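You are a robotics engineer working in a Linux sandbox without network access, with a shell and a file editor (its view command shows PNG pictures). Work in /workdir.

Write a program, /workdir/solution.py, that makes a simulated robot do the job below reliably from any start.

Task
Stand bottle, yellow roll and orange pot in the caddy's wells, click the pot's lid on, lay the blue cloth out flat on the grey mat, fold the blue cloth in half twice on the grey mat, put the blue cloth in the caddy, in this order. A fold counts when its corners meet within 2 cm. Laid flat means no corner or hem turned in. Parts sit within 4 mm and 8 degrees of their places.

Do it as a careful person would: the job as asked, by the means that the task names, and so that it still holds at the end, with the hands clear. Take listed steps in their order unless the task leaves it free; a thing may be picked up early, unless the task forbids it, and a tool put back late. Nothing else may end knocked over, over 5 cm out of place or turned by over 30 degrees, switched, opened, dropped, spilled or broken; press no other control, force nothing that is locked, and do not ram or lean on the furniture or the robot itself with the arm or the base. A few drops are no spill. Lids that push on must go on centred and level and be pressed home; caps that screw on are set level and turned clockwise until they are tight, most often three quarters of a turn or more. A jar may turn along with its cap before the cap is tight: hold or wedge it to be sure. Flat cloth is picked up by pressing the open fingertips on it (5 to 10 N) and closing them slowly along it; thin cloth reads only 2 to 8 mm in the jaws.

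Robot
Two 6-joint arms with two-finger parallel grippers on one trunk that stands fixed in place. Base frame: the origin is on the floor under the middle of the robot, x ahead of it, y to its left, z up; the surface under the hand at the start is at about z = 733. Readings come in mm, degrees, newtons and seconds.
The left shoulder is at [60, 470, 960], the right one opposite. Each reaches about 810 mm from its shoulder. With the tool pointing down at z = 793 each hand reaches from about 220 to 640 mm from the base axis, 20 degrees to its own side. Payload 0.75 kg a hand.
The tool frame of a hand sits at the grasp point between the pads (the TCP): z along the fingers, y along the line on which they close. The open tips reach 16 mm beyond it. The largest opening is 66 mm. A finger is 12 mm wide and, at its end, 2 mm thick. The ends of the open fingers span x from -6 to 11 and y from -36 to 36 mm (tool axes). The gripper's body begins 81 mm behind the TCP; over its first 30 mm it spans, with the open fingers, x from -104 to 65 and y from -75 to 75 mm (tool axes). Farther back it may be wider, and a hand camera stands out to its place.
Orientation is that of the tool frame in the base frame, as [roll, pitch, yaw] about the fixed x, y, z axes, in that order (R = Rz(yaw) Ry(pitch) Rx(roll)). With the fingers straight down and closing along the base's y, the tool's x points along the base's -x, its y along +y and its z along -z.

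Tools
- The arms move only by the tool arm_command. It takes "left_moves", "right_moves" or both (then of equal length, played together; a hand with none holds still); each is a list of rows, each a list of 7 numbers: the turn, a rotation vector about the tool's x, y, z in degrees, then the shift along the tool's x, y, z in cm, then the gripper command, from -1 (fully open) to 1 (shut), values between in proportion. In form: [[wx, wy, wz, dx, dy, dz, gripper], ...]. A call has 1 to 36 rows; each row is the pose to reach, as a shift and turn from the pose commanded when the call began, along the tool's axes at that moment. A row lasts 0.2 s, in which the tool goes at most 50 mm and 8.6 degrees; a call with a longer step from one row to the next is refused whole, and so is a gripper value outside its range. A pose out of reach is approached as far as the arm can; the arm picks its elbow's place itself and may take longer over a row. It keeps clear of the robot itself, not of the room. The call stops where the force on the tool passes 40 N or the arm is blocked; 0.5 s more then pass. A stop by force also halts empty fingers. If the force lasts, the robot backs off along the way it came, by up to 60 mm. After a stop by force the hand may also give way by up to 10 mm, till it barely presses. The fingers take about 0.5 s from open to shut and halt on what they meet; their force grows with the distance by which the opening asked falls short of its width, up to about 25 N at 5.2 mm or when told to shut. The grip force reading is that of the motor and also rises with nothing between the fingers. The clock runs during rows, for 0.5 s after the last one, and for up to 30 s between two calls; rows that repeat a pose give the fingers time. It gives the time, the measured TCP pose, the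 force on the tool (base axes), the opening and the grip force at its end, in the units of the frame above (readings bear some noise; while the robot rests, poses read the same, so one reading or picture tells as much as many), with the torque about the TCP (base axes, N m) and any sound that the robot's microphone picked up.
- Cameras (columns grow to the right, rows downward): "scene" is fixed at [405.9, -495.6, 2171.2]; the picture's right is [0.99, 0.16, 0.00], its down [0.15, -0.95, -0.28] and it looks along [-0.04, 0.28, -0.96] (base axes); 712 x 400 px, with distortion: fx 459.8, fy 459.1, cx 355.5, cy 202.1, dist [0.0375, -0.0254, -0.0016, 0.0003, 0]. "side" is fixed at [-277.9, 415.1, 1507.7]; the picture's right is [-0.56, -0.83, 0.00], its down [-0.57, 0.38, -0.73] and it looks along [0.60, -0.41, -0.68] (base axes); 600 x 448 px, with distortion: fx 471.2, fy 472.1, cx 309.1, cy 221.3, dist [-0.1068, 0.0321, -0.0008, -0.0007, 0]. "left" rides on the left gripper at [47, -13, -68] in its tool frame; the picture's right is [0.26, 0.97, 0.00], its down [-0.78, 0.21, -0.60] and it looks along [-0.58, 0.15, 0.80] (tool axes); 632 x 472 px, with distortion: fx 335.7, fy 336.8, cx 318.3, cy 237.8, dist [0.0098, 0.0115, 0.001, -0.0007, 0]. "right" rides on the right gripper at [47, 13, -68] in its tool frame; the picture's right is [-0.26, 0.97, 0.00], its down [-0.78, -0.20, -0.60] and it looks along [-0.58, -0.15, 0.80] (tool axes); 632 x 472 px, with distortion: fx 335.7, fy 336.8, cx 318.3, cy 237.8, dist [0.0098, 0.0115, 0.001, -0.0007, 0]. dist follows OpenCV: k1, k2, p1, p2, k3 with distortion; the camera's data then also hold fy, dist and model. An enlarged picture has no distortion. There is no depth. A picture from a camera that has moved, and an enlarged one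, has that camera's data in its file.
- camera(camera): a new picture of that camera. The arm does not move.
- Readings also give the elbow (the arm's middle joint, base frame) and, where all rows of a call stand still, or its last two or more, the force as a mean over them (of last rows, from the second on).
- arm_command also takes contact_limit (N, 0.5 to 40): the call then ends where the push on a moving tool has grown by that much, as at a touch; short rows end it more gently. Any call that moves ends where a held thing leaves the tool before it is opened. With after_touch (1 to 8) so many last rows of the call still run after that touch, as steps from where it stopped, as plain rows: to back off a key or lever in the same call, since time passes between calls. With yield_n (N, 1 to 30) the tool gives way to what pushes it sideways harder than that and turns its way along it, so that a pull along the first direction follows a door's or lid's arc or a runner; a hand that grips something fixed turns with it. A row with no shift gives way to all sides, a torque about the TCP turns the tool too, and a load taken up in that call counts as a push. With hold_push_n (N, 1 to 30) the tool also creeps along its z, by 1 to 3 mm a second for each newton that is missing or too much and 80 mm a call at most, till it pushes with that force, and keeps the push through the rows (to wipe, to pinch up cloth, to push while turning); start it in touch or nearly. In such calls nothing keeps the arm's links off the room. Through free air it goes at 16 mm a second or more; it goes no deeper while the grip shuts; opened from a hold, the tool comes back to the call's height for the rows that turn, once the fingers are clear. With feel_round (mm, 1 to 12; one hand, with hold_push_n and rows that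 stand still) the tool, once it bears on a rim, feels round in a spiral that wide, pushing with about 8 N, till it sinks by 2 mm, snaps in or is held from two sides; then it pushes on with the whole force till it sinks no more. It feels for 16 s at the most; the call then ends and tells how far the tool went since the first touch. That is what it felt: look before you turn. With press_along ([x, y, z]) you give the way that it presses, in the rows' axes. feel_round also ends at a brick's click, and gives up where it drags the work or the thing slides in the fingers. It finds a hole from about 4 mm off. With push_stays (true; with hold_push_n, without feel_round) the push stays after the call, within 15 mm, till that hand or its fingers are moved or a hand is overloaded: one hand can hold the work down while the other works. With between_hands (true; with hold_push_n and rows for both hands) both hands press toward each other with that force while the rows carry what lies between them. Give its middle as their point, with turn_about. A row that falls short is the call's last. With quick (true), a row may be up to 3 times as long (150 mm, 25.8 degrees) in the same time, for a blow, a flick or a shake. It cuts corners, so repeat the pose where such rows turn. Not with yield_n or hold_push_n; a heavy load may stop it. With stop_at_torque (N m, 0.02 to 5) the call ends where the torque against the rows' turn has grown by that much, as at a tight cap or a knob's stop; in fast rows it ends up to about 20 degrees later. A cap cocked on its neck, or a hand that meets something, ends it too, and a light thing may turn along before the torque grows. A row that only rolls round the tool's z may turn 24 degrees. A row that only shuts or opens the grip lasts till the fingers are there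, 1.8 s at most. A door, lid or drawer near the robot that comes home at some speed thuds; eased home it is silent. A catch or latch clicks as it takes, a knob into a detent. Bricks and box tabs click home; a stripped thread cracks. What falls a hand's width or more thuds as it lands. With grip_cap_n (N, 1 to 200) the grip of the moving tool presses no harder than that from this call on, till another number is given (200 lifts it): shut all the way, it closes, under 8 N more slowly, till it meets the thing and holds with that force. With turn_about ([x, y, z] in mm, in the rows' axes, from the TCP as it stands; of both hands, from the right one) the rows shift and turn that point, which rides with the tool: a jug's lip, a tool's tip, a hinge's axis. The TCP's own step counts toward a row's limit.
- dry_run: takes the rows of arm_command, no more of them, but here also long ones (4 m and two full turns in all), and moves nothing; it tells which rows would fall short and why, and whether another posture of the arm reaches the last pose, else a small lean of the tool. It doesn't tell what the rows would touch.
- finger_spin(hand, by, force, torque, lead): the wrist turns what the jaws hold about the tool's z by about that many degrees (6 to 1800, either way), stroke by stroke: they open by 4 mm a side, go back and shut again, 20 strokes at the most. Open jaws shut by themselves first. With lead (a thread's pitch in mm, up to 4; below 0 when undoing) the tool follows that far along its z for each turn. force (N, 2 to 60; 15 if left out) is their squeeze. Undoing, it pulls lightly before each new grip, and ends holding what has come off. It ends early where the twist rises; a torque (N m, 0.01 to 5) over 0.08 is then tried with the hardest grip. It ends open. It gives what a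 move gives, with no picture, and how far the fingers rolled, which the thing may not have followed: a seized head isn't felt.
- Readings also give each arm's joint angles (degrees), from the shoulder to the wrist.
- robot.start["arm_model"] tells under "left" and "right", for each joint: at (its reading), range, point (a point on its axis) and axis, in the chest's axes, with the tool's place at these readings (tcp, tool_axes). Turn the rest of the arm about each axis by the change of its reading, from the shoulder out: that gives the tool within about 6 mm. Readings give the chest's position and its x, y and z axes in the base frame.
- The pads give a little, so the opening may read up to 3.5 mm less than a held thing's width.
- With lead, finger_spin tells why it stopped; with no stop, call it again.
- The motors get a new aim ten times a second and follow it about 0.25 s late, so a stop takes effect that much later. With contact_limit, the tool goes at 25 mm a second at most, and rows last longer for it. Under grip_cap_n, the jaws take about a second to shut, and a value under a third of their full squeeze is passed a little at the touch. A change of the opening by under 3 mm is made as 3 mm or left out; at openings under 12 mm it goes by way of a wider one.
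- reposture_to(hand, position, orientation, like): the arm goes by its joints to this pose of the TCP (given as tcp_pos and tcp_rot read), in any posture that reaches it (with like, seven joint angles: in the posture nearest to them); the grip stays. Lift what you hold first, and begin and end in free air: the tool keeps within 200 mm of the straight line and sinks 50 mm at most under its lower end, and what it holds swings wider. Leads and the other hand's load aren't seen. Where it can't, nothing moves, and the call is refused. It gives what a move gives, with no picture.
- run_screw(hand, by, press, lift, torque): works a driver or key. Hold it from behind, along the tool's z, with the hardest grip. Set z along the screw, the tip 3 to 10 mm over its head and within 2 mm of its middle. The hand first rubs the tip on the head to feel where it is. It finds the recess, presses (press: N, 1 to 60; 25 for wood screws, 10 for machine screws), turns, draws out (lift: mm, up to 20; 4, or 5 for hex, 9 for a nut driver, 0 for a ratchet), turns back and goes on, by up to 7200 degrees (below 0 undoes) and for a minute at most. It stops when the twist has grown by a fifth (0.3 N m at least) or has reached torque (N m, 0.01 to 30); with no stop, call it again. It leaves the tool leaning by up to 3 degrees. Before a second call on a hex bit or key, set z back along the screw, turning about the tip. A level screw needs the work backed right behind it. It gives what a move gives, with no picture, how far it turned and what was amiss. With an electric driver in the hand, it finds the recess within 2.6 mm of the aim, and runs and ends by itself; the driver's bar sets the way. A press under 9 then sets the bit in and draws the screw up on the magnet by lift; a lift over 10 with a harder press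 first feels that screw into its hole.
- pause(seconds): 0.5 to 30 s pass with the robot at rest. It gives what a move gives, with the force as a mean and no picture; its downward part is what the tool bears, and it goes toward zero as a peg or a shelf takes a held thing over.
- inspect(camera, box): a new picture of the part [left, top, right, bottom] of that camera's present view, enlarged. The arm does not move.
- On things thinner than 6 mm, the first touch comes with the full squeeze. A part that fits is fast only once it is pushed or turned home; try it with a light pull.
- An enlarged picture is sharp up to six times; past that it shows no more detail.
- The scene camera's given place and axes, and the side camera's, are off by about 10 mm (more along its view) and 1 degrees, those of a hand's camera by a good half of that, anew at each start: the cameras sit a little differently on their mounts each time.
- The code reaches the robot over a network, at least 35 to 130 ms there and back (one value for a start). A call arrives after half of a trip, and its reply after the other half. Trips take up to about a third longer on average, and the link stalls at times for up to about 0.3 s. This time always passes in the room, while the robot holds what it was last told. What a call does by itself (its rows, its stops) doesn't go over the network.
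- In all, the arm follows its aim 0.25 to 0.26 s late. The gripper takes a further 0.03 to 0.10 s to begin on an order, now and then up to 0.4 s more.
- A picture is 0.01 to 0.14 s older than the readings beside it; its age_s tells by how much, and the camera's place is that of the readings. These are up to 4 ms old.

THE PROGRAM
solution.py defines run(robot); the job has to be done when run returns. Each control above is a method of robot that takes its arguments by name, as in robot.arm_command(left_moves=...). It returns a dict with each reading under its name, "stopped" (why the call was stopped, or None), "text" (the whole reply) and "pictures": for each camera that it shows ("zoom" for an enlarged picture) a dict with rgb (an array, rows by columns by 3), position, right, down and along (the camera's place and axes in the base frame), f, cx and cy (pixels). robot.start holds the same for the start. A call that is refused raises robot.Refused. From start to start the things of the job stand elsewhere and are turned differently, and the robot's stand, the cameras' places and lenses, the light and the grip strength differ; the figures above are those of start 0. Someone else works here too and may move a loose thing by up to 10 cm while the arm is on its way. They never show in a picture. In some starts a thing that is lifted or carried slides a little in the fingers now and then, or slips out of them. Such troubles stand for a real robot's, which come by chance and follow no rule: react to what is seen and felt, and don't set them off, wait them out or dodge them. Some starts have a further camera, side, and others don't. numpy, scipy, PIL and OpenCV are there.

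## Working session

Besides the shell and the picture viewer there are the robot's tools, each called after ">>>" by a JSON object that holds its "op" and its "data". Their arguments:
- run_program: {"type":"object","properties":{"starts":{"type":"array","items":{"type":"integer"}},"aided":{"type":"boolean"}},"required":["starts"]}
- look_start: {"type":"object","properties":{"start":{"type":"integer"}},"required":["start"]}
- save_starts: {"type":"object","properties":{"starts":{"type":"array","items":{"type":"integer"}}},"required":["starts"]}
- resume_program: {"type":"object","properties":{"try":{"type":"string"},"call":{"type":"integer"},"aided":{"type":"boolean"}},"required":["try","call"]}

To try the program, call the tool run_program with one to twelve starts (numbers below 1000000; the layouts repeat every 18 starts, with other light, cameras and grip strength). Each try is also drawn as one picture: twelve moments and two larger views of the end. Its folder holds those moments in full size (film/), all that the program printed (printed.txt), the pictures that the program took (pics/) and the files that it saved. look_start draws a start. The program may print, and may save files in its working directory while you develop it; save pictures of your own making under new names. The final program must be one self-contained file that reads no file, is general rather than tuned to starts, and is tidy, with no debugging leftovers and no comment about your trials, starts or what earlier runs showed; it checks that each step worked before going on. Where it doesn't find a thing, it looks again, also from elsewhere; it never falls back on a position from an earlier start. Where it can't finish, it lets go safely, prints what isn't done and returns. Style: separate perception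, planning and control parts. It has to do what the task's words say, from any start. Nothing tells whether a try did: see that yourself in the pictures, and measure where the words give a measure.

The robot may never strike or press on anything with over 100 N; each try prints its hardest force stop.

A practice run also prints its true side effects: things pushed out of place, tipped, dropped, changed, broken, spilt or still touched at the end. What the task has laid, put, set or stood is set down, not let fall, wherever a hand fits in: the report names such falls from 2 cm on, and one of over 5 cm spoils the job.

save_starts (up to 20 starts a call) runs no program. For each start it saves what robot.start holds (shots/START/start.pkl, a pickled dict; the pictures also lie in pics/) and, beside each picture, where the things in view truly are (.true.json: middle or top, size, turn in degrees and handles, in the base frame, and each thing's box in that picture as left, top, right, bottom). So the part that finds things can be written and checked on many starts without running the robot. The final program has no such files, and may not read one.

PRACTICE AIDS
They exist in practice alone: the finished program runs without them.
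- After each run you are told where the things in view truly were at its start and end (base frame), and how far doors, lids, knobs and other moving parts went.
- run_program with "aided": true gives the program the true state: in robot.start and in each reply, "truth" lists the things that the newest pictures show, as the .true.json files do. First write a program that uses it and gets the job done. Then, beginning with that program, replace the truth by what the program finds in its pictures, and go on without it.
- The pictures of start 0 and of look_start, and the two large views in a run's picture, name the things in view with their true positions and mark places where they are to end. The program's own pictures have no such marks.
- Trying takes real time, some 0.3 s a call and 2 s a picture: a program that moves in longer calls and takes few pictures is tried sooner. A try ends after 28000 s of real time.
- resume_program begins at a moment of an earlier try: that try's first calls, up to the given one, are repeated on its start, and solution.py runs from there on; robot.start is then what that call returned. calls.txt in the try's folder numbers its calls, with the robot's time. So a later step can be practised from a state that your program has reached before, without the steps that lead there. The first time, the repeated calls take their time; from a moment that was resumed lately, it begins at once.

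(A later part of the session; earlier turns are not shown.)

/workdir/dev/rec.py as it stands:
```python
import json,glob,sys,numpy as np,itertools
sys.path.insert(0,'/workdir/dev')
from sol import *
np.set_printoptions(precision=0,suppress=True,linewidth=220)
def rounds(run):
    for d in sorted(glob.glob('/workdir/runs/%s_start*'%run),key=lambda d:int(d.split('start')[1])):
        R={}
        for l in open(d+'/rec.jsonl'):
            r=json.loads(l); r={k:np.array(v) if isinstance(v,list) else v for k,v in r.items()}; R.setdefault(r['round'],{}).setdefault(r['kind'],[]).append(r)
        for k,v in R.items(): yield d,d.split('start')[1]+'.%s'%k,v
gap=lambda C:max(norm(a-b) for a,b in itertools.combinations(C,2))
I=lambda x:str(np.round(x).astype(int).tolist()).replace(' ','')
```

```bash
cd /workdir && cat src/50_control.py dev/cw.py dev/hooks.py
```

```text
# =============================================================================
# Control: arms and cameras
# =============================================================================

class Arm:
    """What is known of one arm: its model, its last readings and what it was last told."""

    def __init__(self, name, start):
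        self.name, self.side = name, 1 if name == "left" else -1
        chest = frame(start["chest position"], np.array(start["chest axes"], float).T)
        self.kinematics = Kinematics(start["arm_model"][name], chest)
        self.read(start)
        self.start_afresh(self.read_pose)
        self.aim_opening = min(self.opening, FULL_OPENING)
        self.mount = inverse(self.read_pose) @ given_pose(start["pictures"][name])

    def read(self, reply):
        axes = Rotation.from_euler("xyz", reply[self.name + "_tcp_rot"], degrees=True).as_matrix()
        self.read_pose = frame(reply[self.name + "_tcp_pos"], axes)
        self.joints = np.array(reply[self.name + "_joint angles"], float)[Kinematics.JOINTS]
        self.opening = float(reply[self.name + "_gripper_width"])
        self.force = np.array(reply.get(self.name + "_mean force", reply[self.name + "_wrist_force"]), float)

    @property
    def pose(self):
        return self.kinematics.true_pose(self.read_pose, self.joints)

    @property
    def position(self):
        return self.pose[:3, 3]

    @property
    def tips(self):
        return apply(self.pose, TIPS)

    def start_afresh(self, command):
        """The motors have been given a new aim by something else than rows."""
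        self.command, self.aim = command, self.pose
        self.drive, self.bias = np.zeros(6), np.zeros(6)

    def next_command(self, pose):
        """The command that takes the tool on to the pose, each joint led by what friction holds it back."""
        solve = self.kinematics.solve
        self.drive = np.clip(self.drive + wrap(solve(pose) - solve(self.aim)) / 0.12, -1, 1)
        self.aim = pose
        lever = norm(self.kinematics.shoulder_to_wrist(pose)[:2])
        friction = np.array([0.24, 0.08 + 0.001 * lever, 0.3, 0.12, 0.04, 0.26])
        return self.kinematics.motor_pose(pose, self.drive * friction + self.bias)

    def learn_sag(self):
        """In free air, what the tool lacks of its aim is added to the commands to come."""
        error = wrap(self.kinematics.solve(self.aim) - self.kinematics.solve(self.pose))
        self.bias, self.aim = np.clip(self.bias + error, -2.5, 2.5), self.pose

    def forget_creep(self):
        """In free air again, after the tool has crept on by itself to keep up a push."""
        self.aim, self.bias = self.pose, np.zeros(6)
        self.command = self.next_command(self.aim)

    def between(self, start, end, share):
        """A pose on the straight way, turning the way that keeps the wrist within its range."""
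        (yaw0, lean0), (yaw1, lean1) = ((self.kinematics.wound_yaw(pose), yaw_and_lean(pose)[1]) for pose in (start, end))
        return hand_pose(start[:3, 3] + share * (end[:3, 3] - start[:3, 3]),
                         yaw0 + share * (yaw1 - yaw0), lean0 + share * (lean1 - lean0))

    @property
    def twisted(self):
        """Whether the joints have come to another posture than the one that all moves are planned in."""
        return np.abs(self.joints - self.kinematics.solve(self.pose)).max() > 45


class Rig:
    """The robot's controls, in true poses of the base frame."""

    ROWS = 36

    def __init__(self, robot):
        self.robot = robot
        self.left, self.right = Arm("left", robot.start), Arm("right", robot.start)
        self.arms = (self.left, self.right)
        self.fixed_views = {name: View(picture) for name, picture in robot.start["pictures"].items()
                            if name in ("scene", "side")}
        self.reply, self.heard = robot.start, ""

    @property
    def strained(self):
        """Whether the last move was stopped by too much force."""
        return "force on the tool passed" in self.reply["text"]

    def _take(self, reply):
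        self.reply = reply
        self.heard += " ".join(line for line in reply["text"].lower().splitlines() if line.startswith("heard"))
        for arm in self.arms:
            arm.read(reply)
        return reply

    def play(self, tracks, pressing=False, **options):
        """Play rows of (pose, opening) for each arm; False if the robot cut them short."""
        rows = self._within_row_limits({arm: [(arm.next_command(pose), opening) for pose, opening in track]
                                        for arm, track in tracks.items()})
        for first in range(0, len(next(iter(rows.values()))), self.ROWS):
            parts = {arm: commands[first:first + self.ROWS] for arm, commands in rows.items()}
            moves = {arm.name + "_moves": [self._row(arm.command, *row) for row in part] for arm, part in parts.items()}
            reply = self._take(self.robot.arm_command(**moves, **options))
            for arm, part in parts.items():
                arm.command, arm.aim_opening = part[-1]
            if reply["stopped"] or "out of reach" in reply["text"]:
                for arm in tracks:
                    arm.start_afresh(arm.read_pose)
                return False
        if not pressing and "hold_push_n" not in options:
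            for arm in tracks:
                arm.learn_sag()
        return True

    @staticmethod
    def _within_row_limits(rows):
        short = {arm: [] for arm in rows}
        for k in range(len(next(iter(rows.values())))):
            steps = {arm: (rows[arm][k - 1][0] if k else arm.command, *rows[arm][k]) for arm in rows}
            count = max(1, math.ceil(max(max(np.divide(pose_gap(a, b), (48.0, 8.3))) for a, b, _ in steps.values())))
            for arm, (a, b, opening) in steps.items():
                short[arm] += [(blend(a, b, (n + 1) / count), opening) for n in range(count)]
        return short

    def reposture(self, arm, pose):
        """Go to the pose by the joints, ending elbow up with the wrist unflipped."""
        command = arm.kinematics.motor_pose(pose)
        like = np.insert(arm.kinematics.solve(pose), 2, 0.0)
        angles = Rotation.from_matrix(command[:3, :3]).as_euler("xyz", degrees=True)
        self._take(self.robot.reposture_to(hand=arm.name, position=command[:3, 3].tolist(),
                                           orientation=angles.tolist(), like=like.tolist()))
        arm.start_afresh(command)

    @staticmethod
    def _row(origin, command, opening):
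        step = inverse(origin) @ command
        grip = float(np.clip(1 - 2 * opening / FULL_OPENING, -1, 1))
        return [*map(float, rotation_vector(step[:3, :3])), *map(float, step[:3, 3] / 10), grip]

    def move(self, ways, speed=200.0, opening=None, rest=0, **options):
        """Move arms together along straight lines through equally many poses each."""
        ways = {arm: [arm.aim] + (way if isinstance(way, list) else [way]) for arm, way in ways.items()}
        tracks = {arm: [] for arm in ways}
        for leg in range(len(next(iter(ways.values()))) - 1):
            rows = 0
            for arm, way in ways.items():
                start, end = way[leg], way[leg + 1]
                quarters = [arm.between(start, end, share) for share in np.linspace(0, 1, 5)]
                distance, angle = 4 * np.max([pose_gap(a, b) for a, b in zip(quarters, quarters[1:])], 0)
                rows = max(rows, math.ceil(distance / (0.2 * speed) - 1e-6), math.ceil(angle / 7.0 - 1e-3))
            for arm, way in ways.items():
                width = arm.aim_opening if opening is None else opening
                tracks[arm] += [(arm.between(way[leg], way[leg + 1], (k + 1) / rows), width) for k in range(rows)]
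        for arm, way in ways.items():
            tracks[arm] += [(way[-1], arm.aim_opening if opening is None else opening)] * (rest + (not tracks[arm]))
        return self.play(tracks, **options)

    def settle(self, goals, tolerance=1.0, tries=4):
        """Work off what friction and sag leave between the tools and their goals."""
        for _ in range(tries):
            ways = {arm: goal for arm, goal in goals.items()
                    if max(np.divide(pose_gap(arm.pose, goal), (1.0, 0.6))) > tolerance}
            if not ways or not self.move(ways, speed=60, rest=2):
                break

    def go(self, arm, way, tolerance=None, **options):
        done = self.move({arm: way}, **options)
        if done and tolerance:
            self.settle({arm: way[-1] if isinstance(way, list) else way}, tolerance)
        return done

    def travel(self, goals, height=905.0, **options):
        """Take the tools to their goals over the top of all that stands on the table."""
        ways = {}
        for arm, goal in goals.items():
            ends = [within_reach(arm, shifted(pose, UP * max(0.0, height - pose[2, 3]))) for pose in (arm.aim, goal)]
            ways[arm] = ends + [goal]
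        return self.move(ways, **options)

    def touch_down(self, poses, push):
        """Set the fingertips on the work where the poses have them, and press."""
        hover = {arm: shifted(pose, 16 * UP) for arm, pose in poses.items()}
        self.move(hover, rest=1)
        self.settle(hover, 1.5)
        self.move({arm: shifted(pose, 5 * UP) for arm, pose in poses.items()}, speed=40, pressing=True)
        self.play({arm: [(arm.aim, arm.aim_opening)] * 8 for arm in poses}, hold_push_n=push)

    def lift_off(self, poses):
        """End a push by going to the poses."""
        self.move(poses, speed=60, rest=1, pressing=True)
        for arm in poses:
            arm.forget_creep()

    def set_opening(self, arms, opening, rows=1, **options):
        """Bring the jaws to the opening, over so many rows."""
        return self.play({arm: [(arm.aim, width) for width in np.linspace(arm.aim_opening, opening, rows + 1)[1:]]
                          for arm in arms}, **options)

    def pause(self, seconds):
        self._take(self.robot.pause(seconds=seconds))

    def hand_view(self, arm):
        view = View(self.robot.camera(camera=arm.name)["pictures"][arm.name], arm.pose @ arm.mount)
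        hide_fingers(view, arm.pose, arm.opening)
        return view

    def glimpse(self, arm):
        picture = self.robot.camera(camera=arm.name)["pictures"][arm.name]
        return Glimpse(View(picture), arm.read_pose, arm.joints, arm.opening)

    def overview(self, camera="scene"):
        return View(self.robot.camera(camera=camera)["pictures"][camera], self.fixed_views[camera].pose)

    def close_up(self, points, camera="scene"):
        """An enlarged picture from a fixed camera of the part that holds the points."""
        whole = self.fixed_views[camera]
        pixels = whole.project(points)
        low = np.clip(pixels.min(0) - 3, 0, whole.size - 20)
        high = np.clip(pixels.max(0) + 3, low + 20, whole.size)
        reply = self.robot.inspect(camera=camera, box=[int(v) for v in (*low, *high)])
        return View(reply["pictures"]["zoom"], whole.pose)


def true_corners(rig, mat):
    c = rig.robot.thing('blue cloth') if rig.robot.truth else None
    if not c: return None, None
    m = SHOT.setdefault('mat', None) or rig.robot.thing('grey mat') or next((t for t in rig.robot.start['truth'] if t['name'] == 'grey mat'), None)
    SHOT['mat'] = m
    if not m: return np.array(c['own_corners']), c['lies_open']
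    return apply(mat.pose @ inverse(plan_pose(m['top'], 0)), c['own_corners']), c['lies_open']
SHOT = {}
def watch_cloth(rig, mat):
    g = globals(); g['print'] = lambda *a: log(rig.robot.n, *a); n = itertools.count(); old = find_cloth
    def fc(view, low, high, *a, **k):
        r = old(view, low, high, *a, **k)
        if high[1] - low[1] > 700 and r: SHOT['wide'] = view; return r
        name = '%03d' % rig.robot.n; save_view(view, 'v_' + name); SHOT['name'] = name
        lo, hi = np.array([215, mat.centre[1]-230]), np.array([mat.centre[0]+225, mat.centre[1]+470]); P = plan_grid(lo, hi, 1.0); im = 0
        for v in (SHOT.get('wide', view), view):
            px = v.project(at_height(P, 735)).astype(np.float32); part = cv2.remap(v.rgb, px[...,0], px[...,1], cv2.INTER_CUBIC)
            im = np.where(v.inside(px)[..., None], part, im)
        im = np.ascontiguousarray(im[::-1, ::-1, ::-1]).clip(0,255).astype(np.uint8); U = lambda q: (int(hi[1]-q[1]), int(hi[0]-q[0])); SHOT['U'] = U
        C, op = true_corners(rig, mat)
        if C is not None:
            for k_, q in enumerate(C):
                u = U(view.on_plane(view.project(q), 735)); cv2.circle(im, u, 2, (0,0,255), -1); cv2.putText(im, 'ABCD'[k_], (u[0]+4,u[1]-4), 0, .6, (0,0,255), 2)
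        if mat.centre[1] > -900 and r is not None and r.outline[:,1].max() < mat.centre[1]+225:
            im = im[:, 245:]; U0 = U; SHOT['U'] = lambda q: (U0(q)[0]-245, U0(q)[1]); im = np.ascontiguousarray(im)
        SHOT['im'] = im; cv2.imwrite('a_' + name + '.png', im)
        t = ''
        if r:
            q = Quad(r); t = 'spread %.2f diam %.0f' % (r.spread, np.linalg.norm(r.outline[::3,None]-r.outline[::3],axis=2).max())
            if r.spread > .75 or SHOT.get('folding'): t += ' len %s skew %.0f blunt %s wav %.1f c %s' % (q.lengths.round(), q.skew, q.blunt, q.waviness, (q.corners.mean(0)-mat.centre).round())
        if C is not None and SHOT.get('folding'): t += ' gaps %s' % np.array([norm(a-b) for a, b in itertools.combinations(C, 2)]).round()
        log('LOOK', name, op, t, *([C.astype(int).tolist()] if SHOT.get('folding') and C is not None else []))
        return r
    g['find_cloth'] = fc
    def mark(pinches):
        if 'im' not in SHOT: return
        for p in pinches:
            j = p.jaws; a, b = (SHOT['U'](j.middle(j.opening) + s*j.way*j.opening/2) for s in (1, -1)); cv2.line(SHOT['im'], a, b, (0,255,255) if p.arm.side > 0 else (0,255,0), 2)
        cv2.imwrite('a_' + SHOT['name'] + '.png', SHOT['im'])
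    def pn(r, h, ps, *a):
        mark(ps); return ['%s y%d l%d -> %.1f' % (p.arm.name[0], wrap(p.yaw), p.lean, p.arm.opening) for p in ps]
    wrap_log(None, 'cloth_share', lambda r, v, *a: (save_view(v, 'p_%03d' % rig.robot.n), '%.2f' % r)[1:])
    wrap_log(ClothHands, 'pinch', pn)
    wrap_log(SpreadPlanner, 'plan_combing', lambda r, *a: (mark([r]), r.arm.name, r.lean)[1:] if r else None)
    wrap_log(SpreadPlanner, 'plan', lambda r, s, *a: (r.kind, len(r.pinches), r.along.round(), 'stalled', s.stalled))
    wrap_log(ClothHands, 'stretch', lambda r, h, bar, *a: ('%.0f' % bar.length,) if a[-1] else None)
    wrap_log(ClothHands, 'carry', lambda r, h, *a: None if r else ('LOST', rig.left.opening, rig.right.opening))
def resume(robot, path):
    rig, more = load_state(robot, path); mat = Mat(*more['mat']); table = Table(rig, mat); table.caddy = Caddy(more['caddy'], PARTS)
    watch_cloth(rig, mat); return rig, mat, table, ClothWork(rig, table)
def keep_state(rig, table, name): save_state(rig, name, mat=(table.mat.centre, table.mat.yaw), caddy=table.caddy.pose)
def side_shot(rig, name, pts, cam='side'):
    if cam in rig.fixed_views: save_view(rig.close_up(pts, cam), 'a_%03d' % rig.robot.n + name)
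def near_shot(rig, p, r=100, name='s', cam='side'):
    side_shot(rig, name, box_points((p[0]-r,p[0]+r),(p[1]-r,p[1]+r),(max(p[2]-r*1.4,733),p[2]+r/4),1000), cam)
def counter(name):
    p = '/workdir/dev/' + name + '.count'; k = int(open(p).read()) if os.path.exists(p) else 0; open(p, 'w').write(str(k+1)); return k

def hshot(rig, arm, tag=''):
    v = rig.hand_view(arm); cv2.imwrite('a_%03d%s.png' % (rig.robot.n, tag), v.rgb[60:330, 110:530, ::-1].astype(np.uint8))
def tc(work, tag):
    work.rig.robot.camera(camera='scene'); C = true_corners(work.rig, work.mat)[0]; log('   ', tag, C.round().astype(int).tolist())
def quiet_look(work):
    f, SHOT['folding'] = SHOT.get('folding'), 0; q = Quad(work.look()); SHOT['folding'] = f; os.remove('a_%s.png' % SHOT['name']); return q
def watch_folds(work, shots=1):
    rig = work.rig; old = Fold.aim_again
    def aim(s, cloth):
        was = s.target.copy(); old(s, cloth); log('     aim', (s.target - was).round().tolist(), '->', s.target.round().tolist())
        if shots < 2: os.remove('a_%s.png' % SHOT['name'])
        if shots > 1: near_shot(rig, (rig.left.tips + rig.right.tips) / 2, 170, 'm')
    Fold.aim_again = aim
    wrap_log(None, 'find_corner', lambda r, v, *a: save_view(v, 'c_%03d' % rig.robot.n))
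    wrap_log(ClothWork, '_follow', lambda r, w, f, bar: (rig.robot.n, r.tolist(), 'lifts', f.lifts, 'tgt', f.target.round().tolist(), 'tips', [a.tips.round().tolist() for a in bar.arms]))
def rebase(rig):
    for a in rig.arms: rig.reposture(a, park_pose(a))
def tray_shot(work,tag='t'):
    rig=work.rig; c=work.table.caddy.point(TRAY_CENTRE); P=box_points((c[0]-130,c[0]+130),(c[1]-130,c[1]+130),(735,770),1000)
    side_shot(rig,tag,P,'scene'); C=true_corners(rig,work.mat)[0]; log('TRAY',np.array([norm(a-b) for a, b in itertools.combinations(C, 2)]).round(),(apply(inverse(work.table.caddy.pose),C)-(0,-35,0)).round().tolist())
def tipshot(rig, arm, tag=''):
    v = rig.fixed_views['scene']; r = rig.robot.inspect(camera=arm.name, box=[218, 95, 418, 245]); im = r['pictures']['zoom']['rgb'][..., ::-1].astype(np.uint8)
    im = cv2.resize((255*(im/255.)**.7).astype(np.uint8), (400, 300), interpolation=cv2.INTER_AREA); cv2.putText(im, tag, (5, 290), 0, .7, (0, 0, 255), 2); cv2.imwrite('t_%03d.png' % rig.robot.n, im)

def plan_shot(rig,mat,lo,hi,tag,name=None):
    v=rig.close_up(box_points((lo[0],hi[0]),(lo[1],hi[1]),(735,735),1000)); P=plan_grid(lo,hi,.6); px=v.project(at_height(P,738)).astype(np.float32)
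    save_view(v,'w_%03d'%rig.robot.n)
    im=np.ascontiguousarray(cv2.remap(v.rgb,px[...,0],px[...,1],cv2.INTER_CUBIC)[::-1,::-1,::-1]).clip(0,255).astype(np.uint8)
    C=true_corners(rig,mat)[0]
    for q in ([] if C is None else C):
        q=v.on_plane(v.project(q),738); cv2.circle(im,(int((hi[1]-q[1])/.6),int((hi[0]-q[0])/.6)),2,(0,0,255),-1)
    cv2.putText(im,tag,(5,im.shape[0]-8),0,.6,(0,0,255),2); cv2.imwrite('t_%03d.png'%rig.robot.n,im); return C

import pickle, time, os, builtins
np.set_printoptions(precision=1, suppress=True, linewidth=170)
_log = None
def log(*a):
    global _log
    if _log is None: _log = open('log.txt', 'w')
    builtins.print(*a, file=_log, flush=True)
class Spy:
    def __init__(s, robot, start=None):
        s._r = robot; s.start = start or robot.start; s.Refused = robot.Refused; s.truth = robot.start.get('truth'); s.n = 0; s.t0 = time.time(); s.rec = []
    def __getattr__(s, name):
        f = getattr(s._r, name)
        def g(**k):
            r = f(**k); s.n += 1; s.last = r; s.rec.append((name, k, {a: b for a, b in r.items() if a not in ('pictures', 'truth')}))
            if r.get('truth'): s.truth = r['truth']
            pass
            extra = [l for l in r['text'].splitlines() if name not in ('camera', 'inspect', 'dry_run') and not l.startswith(('time', 'left_', 'right_', 'chest', 'left joints', 'right joints', 'stops so far'))]
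            if extra: log('   [text]', s.n, extra)
            return r
        return g
    def thing(s, name):
        t = [t for t in s.truth if t['name'] == name]
        return t[0] if t else None
def save_state(rig, name='state', **more):
    robot, rig.robot = rig.robot, None
    st = dict(arms=[(a.kinematics.joint_offsets, a.kinematics.base_offset, a.mount, a.command, a.aim_opening, a.aim, a.drive, a.bias) for a in rig.arms],
              fixed={k: v.pose for k, v in rig.fixed_views.items()}, start=robot.start, n=robot.n, more=more)
    rig.robot = robot
    pickle.dump(st, open(name + '.pkl', 'wb')); log('saved', name, 'at call', robot.n, 'real', round(time.time() - robot.t0))
def load_state(robot, path):
    st = pickle.load(open(path, 'rb')); now = robot.start
    spy = Spy(robot, st['start']); spy.n = st['n']; rig = Rig(spy)
    for a, v in zip(rig.arms, st['arms']):
        a.kinematics.joint_offsets, a.kinematics.base_offset, a.mount, a.command, a.aim_opening, a.aim, a.drive, a.bias = v
    for k in list(rig.fixed_views):
        if k in st['fixed']: rig.fixed_views[k].pose = st['fixed'][k]
        else: del rig.fixed_views[k]
    rig.pause(0.5)
    return rig, st['more']
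def save_view(view, name):
    cv2.imwrite(name + '.png', view.rgb[..., ::-1].astype(np.uint8))
    pickle.dump({k: v for k, v in view.__dict__.items() if k in ('focal', 'centre', 'distortion', 'pose', 'size', 'hidden')}, open(name + '.view', 'wb'))
def corners(rig, mat):
    """true cloth corners in the program's frame"""
    rig.close_up(at_height(np.array([[230,-300],[720,-300],[720,480],[230,480.]]),733))
    c = rig.robot.thing('blue cloth'); m = [t for t in rig.robot.start['truth'] if t['name'] == 'grey mat'][0]
    return apply(mat.pose @ inverse(plan_pose(m['top'], 0)), c['own_corners']), c['lies_open']
def reach_pose(arm, p, closing, slack=15, prefer=None):
    best = None
    for yaw in (closing - 90, closing + 90):
        for lean in range(0, 46, 3):
            for sg in (1,):
                T = hand_pose(p, yaw, sg * lean * heading(yaw))
                if arm.kinematics.reaches(T, slack):
                    cost = lean + 0.1 * abs(wrap(yaw - (arm.kinematics.azimuth(p) if prefer is None else prefer)))
                    if best is None or cost < best[0]: best = (cost, T)
def air_pose(arm, p, yaw=None, least=0, slack=15):
    az = arm.kinematics.azimuth(p)
    for lean in range(least, 100, 2):
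        T = hand_pose(p, az if yaw is None else yaw, lean * heading(az))
        if arm.kinematics.reaches(T, slack): return T
    raise Failure('no air pose %s' % p)
def tip_pose(T):
    return shifted(T, -TIP_REACH * T[:3, 2])
def st(arm): return (arm.name, 'tip', apply(arm.pose, [0, 0, 16]), 'F', arm.force, 'open', arm.opening)
def pinch(rig, spots, opening=40, depth=9, rows=6, tag=None):
    Ts = {}
    for a, (p, closing) in spots.items():
        T = reach_pose(a, at_height(p, 749), closing); Ts[a] = tip_pose(frame(at_height(p, 733), T[:3, :3]))
    rig.move({a: [shifted(a.aim, UP * max(0, 830 - a.aim[2, 3])), shifted(T, UP * 90), shifted(T, UP * 22)] for a, T in Ts.items()}, opening=opening)
    rig.settle({a: shifted(T, UP * 22) for a, T in Ts.items()}, 1.5)
    rig.move({a: shifted(a.aim, -UP * (22 + depth)) for a, T in Ts.items()}, speed=50)
    for a in Ts:
        log('  pressed', st(a), 'want', spots[a][0], 'lean', norm(yaw_and_lean(Ts[a])[1]))
        if tag: save_view(rig.hand_view(a), tag + '0' + a.name)
    rig.set_opening(list(Ts), 0, rows=rows)
    rig.move({a: shifted(T, UP * 40) for a, T in Ts.items()}, speed=80)
    for a in Ts:
        log('  lifted', st(a))
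        if tag: save_view(rig.hand_view(a), tag + '1' + a.name)
    return Ts
def down_pose(arm, p, yaw=None, slack=15):
    az = arm.kinematics.azimuth(p)
    for lean in range(0, 100, 2):
        T = tip_pose(hand_pose(p, az if yaw is None else yaw, lean * heading(az)))
        if arm.kinematics.reaches(T, slack): return T
    raise Failure('no pose %s' % p)
def shot(rig, mat, name, pad=30):
    save_view(rig.close_up(np.concatenate([mat.corners + d for d in at_height(rectangle(pad, pad), 0)])), name)
def trace(rig, save=True):
    """log prints and fits, and save every hand view"""
    g = globals(); g['print'] = lambda *a: log(rig.robot.n, *a)
    old = rig.hand_view
    def hv(arm):
        v = old(arm)
        if save: save_view(v, 'h%03d' % rig.robot.n)
        return v
    rig.hand_view = hv
def wrap_log(owner, name, fmt):
    g = globals(); old = g[name] if owner is None else getattr(owner, name)
    def f(*a, **k):
        r = old(*a, **k); t = fmt(r, *a)
        if t is not None: log('     .' + name, *t)
        return r
    if owner is None: g[name] = f
    else: setattr(owner, name, f)
```

```bash
cd /workdir && cat dev/ed.py dev/ms.py && cat dev/e94.py && sed -n 1,80p dev/a12.py && cat dev/kst.py
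```

```text
def sub(p,a,b):
    p='/workdir/src/'+[f for f in __import__('os').listdir('/workdir/src') if f.startswith(p)][0]
    s=open(p).read(); assert s.count(a)==1,(p,a,s.count(a)); open(p,'w').write(s.replace(a,b))
# ms.py RUN : one line per round of a multi batch
import sys,re,glob
for d in sorted(glob.glob('/workdir/runs/%s_start*'%sys.argv[1]),key=lambda d:int(d.split('start')[1])):
    o=[d.split('start')[1]]; last=''
    for l in open(d+'/log.txt'):
        l=l.strip()
        if l.startswith('saved heap'): o.append('\n   '+l.split()[4]+':')
        elif l.startswith('LOOK'): m=re.search(r'spread (\S+)',l); last=m.group(1)[1:] if m else '??'
        elif l.startswith('.plan_comb'): o.append(last+'C')
        elif l.startswith('.plan '): k=l.split()[1]; o.append(last+{'side':'S+' if '[1' in l or '[ 1' in l else 'S-','slant':'sl','tip':'t','fetch':'f'}[k])
        elif l.startswith('.pinch') and re.search(r'-> (3\d|4\d|9)\.',l): o[-1]+='x'
        elif l.startswith('saved flat'): o.append('|%s|'%l.split()[4])
        elif l.startswith('RESULT'): w=l.split(); o.append('%s=%s%s'%(w[1][-1] if w[1][0]=='f' else w[1][0],w[2],'' if 'True' in l else '?'))
        elif l.startswith('OPTION'): o.append('o'+l.split()[1])
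        elif l.startswith('.cloth_share') and o[-1][0]=='o': o[-1]+='-' if float(l.split()[1])>.3 else '+'
        elif 'LOST' in l: o[-1]+='!'
        elif '[text]' in l: o[-1]+='R' if 'out of reach' in l else '' if 'left the tool' in l else 'F' if 'force' in l else ''
        elif 'Stopped' in l: o.append(l[:60])
    print(' '.join(o))
exec(open('/workdir/dev/kst.py').read())
def pinch_trials(work,V):
    rig,mat,H=work.rig,work.mat,work.hands; a=rig.left; ob=work.table.obstacles()
    def TC(): rig.robot.camera(camera='scene'); return true_corners(rig,mat)[0]
    C=TC(); up=sorted(np.argsort(C[:,0])[:2],key=lambda k:-C[k,2])
    for h,depth in V:
        q=quiet_look(work); f=Fold(q,2,mat); f.plan(rig.arms,ob); p=f.pinches[0]; j=Jaws(p.jaws.edge,p.jaws.way,depth); j.THICKNESS=h; p.jaws=j
        F=inverse(plan_pose(j.edge,bearing(j.way),734)); C0=TC()
        H._close([p],880); rig.lift_off({a:p.lifted_pose()}); C1=TC(); tips=a.tips; op=a.opening
        tipshot(rig,a,'%.1f %d'%(h,depth)); H.put_back([p]); C2=TC()
        log(h,depth,'lean',p.lean,'open',op,'before',I(apply(F,C0[up])),'lifted-tips',I(apply(F,C1[up])-apply(F,tips)),'after',I(apply(F,C2[up])))
def run(robot):
    rig,mat,table,work=resume(robot,'/workdir/runs/078_start40/flat0.pkl'); rebase(rig); SHOT['folding']=1; Fold.INSIDE=6.5
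    ClothWork._folded=lambda w,sides:Quad(w.look())
    q=Quad(work.look()); q=work.fold(q,1); q=work.turn(q); keep_state(rig,table,'strip')
    pinch_trials(work,[(4.0,21),(2.3,21),(5.5,21),(4.0,18),(1.2,21),(7,21)])
from rec import *
# fold 2 detail: corners relative to the bottom corner, frame: x along fold way, y left
for d,n,R in rounds(sys.argv[1]):
    if 'fold2' not in R: continue
    f=R['fold2'][0]; t=R['turned'][0]; H=[h for h in R['held'] if h['layers']==2]; L=[h for h in R['released'] if h['layers']==2]; D=[h for h in R['drawn'] if h['layers']==2]
    if not H: continue
    C=t['C']; far=np.argsort(-C[:,0]); lo=sorted(far[:2],key=lambda k:C[k,2]); up=sorted(far[2:],key=lambda k:-C[k,2]); o=lo+up  # bottom, 2nd, 3rd, top
    rel=lambda C:I((C[o]-C[o[0]]+(0,0,C[o[0],2]-734))[1:])
    print(n,'strip far',I(C[o[1]]-C[o[0]]),'near',I(C[o[2]]-C[o[3]]),'| held',rel(H[0]['C']),'tips',I(H[0]['tips'][0]-H[0]['C'][o[0]]),'tgt',I(H[0]['target'][0]-H[0]['C'][o[0],:2]),'| rel',rel(L[0]['C']),'| end',rel(f['C']),'%.0f'%gap(f['C']),f['view'])
exec(open('/workdir/dev/cw.py').read())
G=lambda C:max(norm(x-y) for x,y in itertools.combinations(C,2)); I=lambda x:str(np.round(x).astype(int).tolist()).replace(' ','')
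class WadJaws(Jaws):
    THICKNESS = 4.35
    @property
    def held(self): return self.anchor
    def roll(self, opening): return self.level(opening)
class KStow:
    def __init__(s,pinch,caddy,way,ob,W,hang=200,leans=(15,)):
        s.pinch,s.arm,s.way,s.ob,s.hang=pinch,pinch.arm,way,ob,hang
        s.yaw=way+pinch.yaw-bearing(-pinch.jaws.inward)
        s.places=[caddy.point(TRAY_CENTRE,FLOOR_Z+h)+at_height(b*heading(way),0) for b,h in W]
        L=[a*heading(way)+b*heading(way+90) for a in leans for b in (0,12,-12,24,-24)]
        s.lean=min(L,key=lambda l:norm(l)-6*min(s.room(l),8))
    def pose(s,tips,yaw,lean=np.zeros(2)): return holding_pose(s.arm,tips,yaw,lean,s.ob)
    def room(s,l): return min(s.ob.hand_clearance(s.pose(p,s.yaw,l),20) for p in s.places[-3:])
    def over(s):
        j,start=s.pinch.jaws,s.places[0][:2]; over=j.held+90*j.inward
        high=s.ob.top(np.linspace(over,start,12),75).max()+s.hang
        return [{s.arm:s.pose(at_height(xy,high),yaw)} for xy,yaw in ((over,s.pinch.yaw),(start,s.yaw))]
    def way_in(s): return [{s.arm:s.pose(p,s.yaw,s.lean*min(k/3,1))} for k,p in enumerate(s.places)]
    def cost(s):
        a=s.arm; P=[x[a] for x in s.over()+s.way_in()]
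        if not all(a.kinematics.reaches(p) and trunk_clearance(p)>0 for p in P): return np.inf
        turn=a.kinematics.wound_yaw(P[1])-a.kinematics.wound_yaw(P[0])
        return max(norm(yaw_and_lean(p)[1]) for p in P)+.05*abs(turn)+.03*norm(s.places[0][:2]-s.pinch.jaws.held)+5*(max(0,5-s.room(s.lean))+max(0,7-s.ob.wall_clearance(s.places[0][None])/10))
def shower(work,way):
    rig=work.rig; a=rig.right; c=work.table.caddy.point(TRAY_CENTRE); F=inverse(plan_pose(c[:2],way,734))
    def show(tag,cam=None,r=150):
        p=a.tips; P=box_points((p[0]-r,p[0]+r),(p[1]-r,p[1]+r),(735,p[2]+10),1000)
        if cam and cam in rig.fixed_views: cv2.imwrite('t_%03d.png'%rig.robot.n,rig.close_up(P,cam).rgb[...,::-1].astype(np.uint8))
        else: rig.robot.camera(camera='scene')
        C=true_corners(rig,work.mat)[0]
        log(tag,'tips',I(apply(F,p)),I(apply(F,C)),'gap %.0f'%G(C),'open',a.opening)
    return show
def k_corner(work,q):
    C=true_corners(work.rig,work.mat)[0].mean(0)[:2]; o=np.linalg.norm(q.corners-C,axis=1).argmin(); return q.corners[(o+2)%4]
W1=((-170, 200), (-110, 150), (-10, 72), (45, 42), (85, 20), (98, 9))
def k_stow(work,depth=30,W=W1,turns=(45,-45),leans=(15,),cam='side',hang=200,jaws=WadJaws):
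    rig,table,H=work.rig,work.table,work.hands; a=rig.right
    q=quiet_look(work); ob=table.obstacles(); K=k_corner(work,q); inward=unit(q.corners.mean(0)-K)
    j=jaws(q.cloth.entry(K,inward),inward,depth)
    wells=bearing(table.caddy.point((0,0))-table.caddy.point(TRAY_CENTRE))
    ps={p.yaw:(c,p) for c,p in reversed(plan_pinches(a,[(0,j)],a.kinematics.azimuth(at_height(K,0)),ob))}.values()
    plans=[(c,KStow(p,table.caddy,wells+t,ob,W,hang,leans)) for c,p in ps for t in turns]
    c,s=cheapest((c+s.cost(),s) for c,s in plans); log('cost',c,'way',s.way,'yaw',s.yaw,'pinch',s.pinch.yaw,s.pinch.lean,'lean',s.lean,'room',s.room(s.lean))
    show=shower(work,s.way); show('before')
    H._close([s.pinch],880); rig.lift_off({a:s.pinch.lifted_pose()}); show('lifted'); tipshot(rig,a,'lifted')
    H.carry(s.over(),speed=120); show('hang',cam); Wi=s.way_in()
    for part in (Wi[:3],Wi[3:4],Wi[4:]):
        H.carry(part,speed=70)
        if part[-1] is Wi[-1]: rig.settle(Wi[-1],2)
        show('in',cam)
    H.release([a],heading(s.way),6.0); show('let'); SHOT['folding']=1; q=quiet_look(work)
    log('quad',I(q.lengths),'blunt',q.blunt,'wav %.0f skew %.0f spread %.3f'%(q.waviness,q.skew,q.cloth.spread))
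    c=table.caddy.point(TRAY_CENTRE); plan_shot(rig,work.mat,c[:2]-140,c[:2]+140,'end')
def low_stow(work,way,vias,depth=30,cam='side',L=135,h=48,W=((-95,48),(-10,45),(45,36),(80,20),(92,9)),lean=0,jaws=WadJaws):
    rig,table,H=work.rig,work.table,work.hands; a=rig.right
    q=quiet_look(work); ob=table.obstacles(); K=k_corner(work,q); inward=unit(q.corners.mean(0)-K)
    j=jaws(q.cloth.entry(K,inward),inward,depth); c=table.caddy.point(TRAY_CENTRE)[:2]
    p=plan_pinches(a,[(0,j)],-45,ob)[0][1]
    P=np.array([(*(j.held-10*inward),30)]+[(*v,h) for v in vias]+[(*(c+b*heading(way)),z) for b,z in W])
    P=np.concatenate([np.linspace(x,y,2+int(norm(y-x)/14))[:-1] for x,y in zip(P,P[1:])]+[P[-1:]])
    th=bearing(-inward); th0=th; poses=[]
    for x,y in zip(P,P[1:]):
        d=(y-x)[:2]; th+=math.degrees(norm(d)*math.sin(math.radians(bearing(d)-th))/L)
        poses.append({a:holding_pose(a,at_height(y,734+y[2]),p.yaw+th-th0,lean*heading(th),ob)})
    log('pinch',p.yaw,p.lean,'end heading',th,'room',min(ob.hand_clearance(x[a],10) for x in poses),'trunk',min(trunk_clearance(x[a]) for x in poses))
    show=shower(work,way); show('before')
    H._close([p],880); rig.lift_off(poses[0]); show('lifted')
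    n=len(poses)
    for part in (poses[1:n-19],poses[n-19:n-13],poses[n-13:n-7],poses[n-7:]):
        H.carry(part,speed=75); show('in',cam)
    rig.settle(poses[-1],2)
    H.release([a],heading(way),6.0); show('let'); SHOT['folding']=1; q=quiet_look(work)
    log('quad',I(q.lengths),'blunt',q.blunt,'wav %.0f skew %.0f spread %.3f'%(q.waviness,q.skew,q.cloth.spread))
    plan_shot(rig,work.mat,c[:2]-140,c[:2]+140,'end')
```

```bash
cd /workdir && cat src/70_parts.py
```

```text
# =============================================================================
# Control: keeping track of the table
# =============================================================================

class Table:
    """Where the things were last seen."""

    def __init__(self, rig, mat):
        self.rig, self.mat = rig, mat
        self.caddy, self.parts, self.cloth_posts = None, {}, []
        far = mat.centre[0] + MAT_SIDE / 2 + WALL_BEYOND_MAT
        self.zones = [((220, mat.centre[1] + y0), (far, mat.centre[1] + y1))
                      for y0, y1 in ((120, 500), (-220, 200), (-620, -140))]

    @property
    def stowed(self):
        return self.caddy.stowed if self.caddy else []

    def floor(self, xy):
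        return np.where(self.caddy.covers(xy), FLOOR_Z, self.mat.floor(xy))

    def zone_view(self, zone, camera):
        (x0, y0), (x1, y1) = zone
        return self.rig.close_up(box_points((x0, x1), (y0, y1), (TABLE_Z, 830), 1000), camera)

    def survey(self):
        """With the arms out of the way, find the caddy, the parts that are in it and the others."""
        park(self.rig)
        views, self.parts = [], {}
        for camera in self.rig.fixed_views:
            views += [(self.zone_view(zone, camera), zone) for zone in self.zones]
            if camera == "scene":
                self._note_caddy(views)
                self.note_cloth(*views[0])
            unsure = [part for part in self.stowed if find_seated(views[2][0], part, self.caddy.seat(part)) is None]
            for part in PARTS:
                if part not in self.parts and (part not in self.stowed or part in unsure):
                    self._note_part(part, views[-3:])
            if all(part in self.parts or part in self.stowed for part in PARTS):
                break

    def _note_caddy(self, views):
        for view, zone in views[::-1]:
            caddy = find_caddy(view, *zone, self.stowed)
            if caddy:
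                self.caddy = caddy
                return
        raise Failure("the caddy was not found")

    def _note_part(self, part, views):
        def best(lying):
            finds = [find_part(view, part, (low[0], max(low[1], self.mat.centre[1] - 490)), high, self.floor, lying)
                     for view, (low, high) in views]
            return max(finds, key=lambda find: find[0])

        share, pose = best(False)
        if share < 0.75 and part is not LID:
            share, pose = max((share, pose), best(True), key=lambda find: find[0])
        if share > SEEN:
            if norm((pose[:3, 3] - self.caddy.seat(part))[:2]) < 8 and part is not LID:
                self.stowed.extend({part} - set(self.stowed))
            elif part not in self.stowed or (share > 0.7 and norm((pose[:3, 3] - self.caddy.seat(part))[:2]) > 45):
                self.parts[part] = pose
                self.caddy.stowed = [other for other in self.stowed if other is not part]

    def note_cloth(self, view, zone):
        blue, grid = plan_image(view, colour_field(view, "blue"), *zone, 5.0, 745.0)
        cloth = ndimage.binary_opening(blue > 0.5, iterations=4)
        self.cloth_posts = [(*xy, 20, 790) for xy in grid[::4, ::4][cloth[::4, ::4]]]

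    def obstacles(self, without=None):
        walls = Outline.polygon(TRAY_CENTRE + rectangle(TRAY_HALF, TRAY_HALF), 0, 18).points
        posts = self.cloth_posts + [(*self.caddy.point(xy)[:2], 7, RIM_Z) for xy in walls]
        for part in PARTS:
            posts.append((*self.caddy.seat(part)[:2], part.radius + 4, RIM_Z))
            pose = frame(self.caddy.seat(part)) if part in self.stowed else self.parts.get(part)
            if part is not without and pose is not None:
                top = part.hull(pose)[:, 2].max()
                posts += [(*apply(pose, UP * z)[:2], part.radius, top) for z in np.linspace(0, part.height, 4)]
        return Obstacles(self.mat, posts)

    def refit_caddy(self, view, hold):
        """Take the caddy's place from a hand camera's picture; False if that doesn't show it there."""
        for part in self.stowed:
            view.hide(part.hull(frame(self.caddy.seat(part))), margin=4)
        view.hide(hold.part.hull(hold.pose), margin=2)
        caddy, share = self.caddy.fitted(view, least_seen=0.12)
        if share > 0.45:
            self.caddy = caddy
        return share > 0.45

    def follow_caddy(self):
        """With the arms out of the way, keep up with the caddy's place, though the cloth may cover some of it."""
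        view = self.zone_view(self.zones[2], "scene")
        caddy, share = self.caddy.fitted(view)
        self.caddy = caddy if share > 0.6 else find_caddy(view, *self.zones[2], self.stowed) or self.caddy

    def caddy_stayed(self):
        """Whether a fixed camera shows the caddy where it was, though an arm may hide some of it."""
        for camera in self.rig.fixed_views:
            caddy, share = self.caddy.fitted(self.zone_view(self.zones[2], camera))
            if share > 0.3 and norm(caddy.seat(POT) - self.caddy.seat(POT)) < 5:
                return True
        return False


# =============================================================================
# Control: putting the round parts in the caddy
# =============================================================================

class Stower:
    """Brings the round parts to the caddy: the left hand passes them over the mat to the right one."""

    TRIES = 12
    CARRY_HEIGHT = 14.0

    def __init__(self, rig, table):
        self.rig, self.table = rig, table

    def stow(self, part):
        table = self.table
        for _ in range(self.TRIES):
            if part in table.stowed:
                return
            try:
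                if part in table.parts:
                    self._advance(part, table.parts[part])
            except Mishap as mishap:
                print(f"{mishap}; looking again")
            table.survey()
        if part not in table.stowed:
            raise Failure(f"the {part.name} could not be put in its place")

    def _advance(self, part, pose):
        """Take the part one stage further."""
        rig, table = self.rig, self.table
        obstacles, seat = table.obstacles(part), table.caddy.seat(part)
        facing = bearing(table.caddy.point((0, 40)) - seat)
        arms = (rig.right, rig.left) if table.mat.local(pose[:2, 3])[1] < 100 else (rig.left, rig.right)
        for arm in arms:
            goal = seat if arm is rig.right else relay_spot(table.mat, obstacles)

            def planner(pose):
                if tilt(pose) > 45:
                    return plan_righting(arm, part, pose, obstacles)
                return plan_transfer(arm, part, pose[:3, 3], goal, obstacles, facing if arm is rig.right else None)

            if planner(pose):
                hold, yaw = self._take(arm, part, pose, planner)
                if yaw is None:
                    self._put_aside(hold, "lay on its side")
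                elif arm is rig.left:
                    self._carry(hold, goal, yaw)
                    self._set_down(hold, goal, yaw)
                else:
                    self._insert(hold, yaw)
                return
        raise Mishap(f"neither hand reaches the {part.name}")

    @staticmethod
    def _depth(part):
        return 7.0 if part is LID else RIM_Z - FLOOR_Z

    def _take(self, arm, part, pose, planner):
        """Look at the part from just above it, then grip it; returns the hold and the hand's yaw for the goal."""
        rig, table, lying, plan = self.rig, self.table, tilt(pose) > 45, None
        over = 14 + (part.radius if lying else part.height - part.grip_height)
        for _ in range(6):
            if plan is None:
                plan = planner(pose)
                if plan is None:
                    raise Mishap(f"the {part.name} is out of this hand's reach")
                hover = shifted(grasp_pose(part, pose, *plan[:2]), (over + 24) * UP)
                rig.travel({arm: within_reach(arm, hover)}, opening=part_opening(part), rest=2)
            share, seen = find_part(rig.hand_view(arm), part, pose[:2, 3] - 130, pose[:2, 3] + 130, table.floor, lying)
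            if share < SEEN:
                raise Mishap(f"the {part.name} is no longer where it was")
            moved = max(norm(apply(seen, z * UP)[:2] - apply(pose, z * UP)[:2]) for z in (0, part.height))
            pose = frame(at_height(seen[:2, 3], table.floor(seen[:2, 3]) + lying * part.radius), seen[:3, :3])
            grasp = grasp_pose(part, pose, *plan[:2])
            if moved > 12:
                plan = None
            elif moved < 2.5 and pose_gap(arm.pose, shifted(grasp, over * UP))[0] < 4:
                break
            else:
                rig.go(arm, shifted(grasp, over * UP), tolerance=1.5, speed=80, rest=1)
        else:
            raise Mishap(f"the hand could not be brought over the {part.name}")
        if not rig.go(arm, shifted(grasp, 8 * UP), speed=80, contact_limit=14):
            raise Mishap(f"the fingers met something beside the {part.name}")
        rig.go(arm, grasp, speed=40, rest=1)
        rig.set_opening([arm], part.grip_width + 4, rows=2)
        rig.set_opening([arm], 0, pressing=True)
        if abs(arm.opening - part.grip_width) > 5:
            rig.set_opening([arm], part_opening(part))
            raise Mishap(f"the {part.name} was missed")
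        grip = inverse(arm.pose) @ pose
        grip[1, 3] -= apply(grip, part.grip_height * UP)[1]
        return Hold(arm, part, arm.pose @ grip), plan[2]

    def _check(self, hold):
        if hold.lost:
            self._let_go(hold, FULL_OPENING)
            raise Mishap(f"the {hold.part.name} has slipped out of the hand")

    def _look_at(self, hold):
        """A picture from the hand, which also tells how the part now sits in it."""
        self._check(hold)
        view = self.rig.hand_view(hold.arm)
        pose = find_held(view, hold.part, hold.arm.pose, [hold.arm.pose @ hold.first_grip, hold.pose])
        if pose is not None:
            hold.grip = inverse(hold.arm.pose) @ pose
        return view

    def _watch(self, hold):
        view = self._look_at(hold)
        if hold.loose:
            self._put_aside(hold, "slid in the fingers")
        return view

    def _carry(self, hold, goal, yaw):
        """Carry the part low, round what stands in the way and watching it, till it hangs over the goal."""
        arm, part = hold.arm, hold.part
        obstacles = self.table.obstacles(part)
        start_yaw = arm.kinematics.wound_yaw(arm.pose)
        way = obstacles.low_way(hold.foot[:2], goal, part.radius) + UP * self.CARRY_HEIGHT
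        yaws = start_yaw + (yaw - start_yaw) * np.maximum(np.linspace(-1.5, 1, len(way)), 0)
        hands = [hold.hand_for(foot, turn) for foot, turn in zip(way, yaws)]
        rises = [max(obstacles.raised(pose, arm.opening)[2, 3] - pose[2, 3]
                     for pose in (arm.between(a, b, share) for share in (0, 0.33, 0.67, 1)))
                 for a, b in zip(hands, hands[1:])]
        for k, (foot, turn) in enumerate(zip(way, yaws)):
            foot = foot + UP * max(rises[max(k - 1, 0):k + 1])
            self.rig.go(arm, within_reach(arm, hold.hand_for(foot, turn), 3), speed=120)
            view = self._watch(hold)
            if goal[2] > RIM_Z - 1 and norm(foot[:2] - goal[:2]) < 120:
                self.table.refit_caddy(view, hold)

    def _put_aside(self, hold, trouble):
        """Right the part and stand it on the nearest free spot, to look round and grip it anew."""
        arm, part = hold.arm, hold.part
        obstacles = self.table.obstacles(part)
        self._look_at(hold)
        here = apply(hold.pose, part.grip_height * UP)[:2]
        spot = obstacles.free_spot(here, part.radius)
        spot = at_height(spot, self.table.floor(spot))
        top = obstacles.top(np.linspace(here, spot[:2], 9), part.radius + 5).max() + self.CARRY_HEIGHT
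        yaw = righting_yaw(hold, spot, obstacles)
        over = hold.hand_for(at_height(spot, top), yaw)
        level = max(over[2, 3], arm.position[2] + top - part.hull(hold.pose)[:, 2].min())
        way = [obstacles.raised(frame(at_height(pose[:2, 3], level), pose[:3, :3]), arm.opening)
               for pose in (arm.between(arm.aim, over, share) for share in np.linspace(0, 1, 4))]
        self.rig.go(arm, [within_reach(arm, pose, 3) for pose in way], speed=80, rest=1)
        self._set_down(hold, spot, yaw)
        raise Mishap(f"the {part.name} {trouble} and was set down")

    def _set_down(self, hold, spot, yaw):
        for _ in range(3):
            self.rig.go(hold.arm, hold.hand_for(spot + 7 * UP, yaw), speed=50, rest=1)
            self._look_at(hold)
            if tilt(hold.pose) < 3 and hold.foot[2] > spot[2] + 2:
                break
        self.rig.go(hold.arm, hold.hand_for(spot - 2 * UP, yaw), speed=25, rest=1, pressing=True)
        self._check(hold)
        self._let_go(hold, part_opening(hold.part) + 8 * hold.loose)

    def _let_go(self, hold, opening):
        arm, part = hold.arm, hold.part
        self.rig.play({arm: [(arm.aim, width) for width in (arm.opening, arm.opening + 6, opening)]}, pressing=True)
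        clear = shifted(arm.pose, UP * max(10.0, part.hull(hold.pose)[:, 2].max() + 16 - arm.tips[2]))
        self.rig.go(arm, within_reach(arm, clear, 3), speed=60, rest=1)

    def _align(self, hold, yaw):
        """Bring the part's foot over the mouth of its place, seeing both in one picture."""
        for _ in range(3):
            if not self.table.refit_caddy(self._watch(hold), hold) and not self.table.caddy_stayed():
                self._put_aside(hold, "has no caddy under it")
            mouth = self.table.caddy.seat(hold.part) + UP * (self._depth(hold.part) + 5)
            if norm((hold.foot - mouth)[:2]) < 1.5 and abs(hold.foot[2] - mouth[2]) < 2.5 and tilt(hold.pose) < 1.5:
                break
            self.rig.go(hold.arm, hold.hand_for(mouth, yaw), tolerance=1.2, speed=40, rest=1)

    def _feed(self, hold, yaw):
        """Lower the part by small steps, steering against its drift; whether it has gone into the mouth."""
        seat, depth, lead = self.table.caddy.seat(hold.part), self._depth(hold.part), np.zeros(3)
        for below in range(-2, 13, 2):
            self.rig.go(hold.arm, hold.hand_for(seat + lead + UP * (depth - below), yaw), speed=20, rest=1, pressing=True)
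            self._check(hold)
            if hold.foot[2] < seat[2] + depth - (2.5 if hold.part is LID else 6):
                return True
            if hold.arm.force[2] > 12:
                break
            lead[:2] += 0.7 * (seat - hold.foot)[:2]
        return False

    def _press_home(self, hold):
        """Push the part straight down; whether it has come to its seat, the lid with a snap."""
        rig, arm, seat = self.rig, hold.arm, self.table.caddy.seat(hold.part)
        home = shifted(arm.aim, UP * (seat[2] - apply(arm.aim, hold.grip[:3, 3])[2]))
        for beyond in (3, 7, 12, 18, 25, 33) if hold.part is LID else (3, 8):
            free = rig.go(arm, shifted(home, -beyond * UP), speed=25, rest=2, pressing=True)
            done = "snap" in rig.heard or "click" in rig.heard if hold.part is LID else hold.foot[2] < seat[2] + 2.5
            if done or not free or arm.force[2] > 30:
                break
        rig.go(arm, shifted(home, UP * (arm.position[2] - home[2, 3] - 1)), speed=50, pressing=True)
        return done or (hold.part is LID and hold.foot[2] < seat[2] + 1.5)

    def _insert(self, hold, yaw):
        rig, table, arm, part = self.rig, self.table, hold.arm, hold.part
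        if not table.caddy_stayed():
            self._let_go(hold, part_opening(part))
            raise Mishap("the caddy is no longer where it was")
        self._carry(hold, table.caddy.seat(part) + UP * self._depth(part), yaw)
        for _ in range(6):
            self._align(hold, yaw)
            rig.heard = ""
            if self._feed(hold, yaw) and self._press_home(hold):
                self._let_go(hold, part.grip_width + 10)
                table.stowed.append(part)
                return
            above = table.caddy.seat(part)[2] + self._depth(part) + 8
            rig.go(arm, shifted(arm.aim, UP * (above - apply(arm.aim, hold.grip[:3, 3])[2])), speed=40, rest=1)
        self._put_aside(hold, "would not go in")
```

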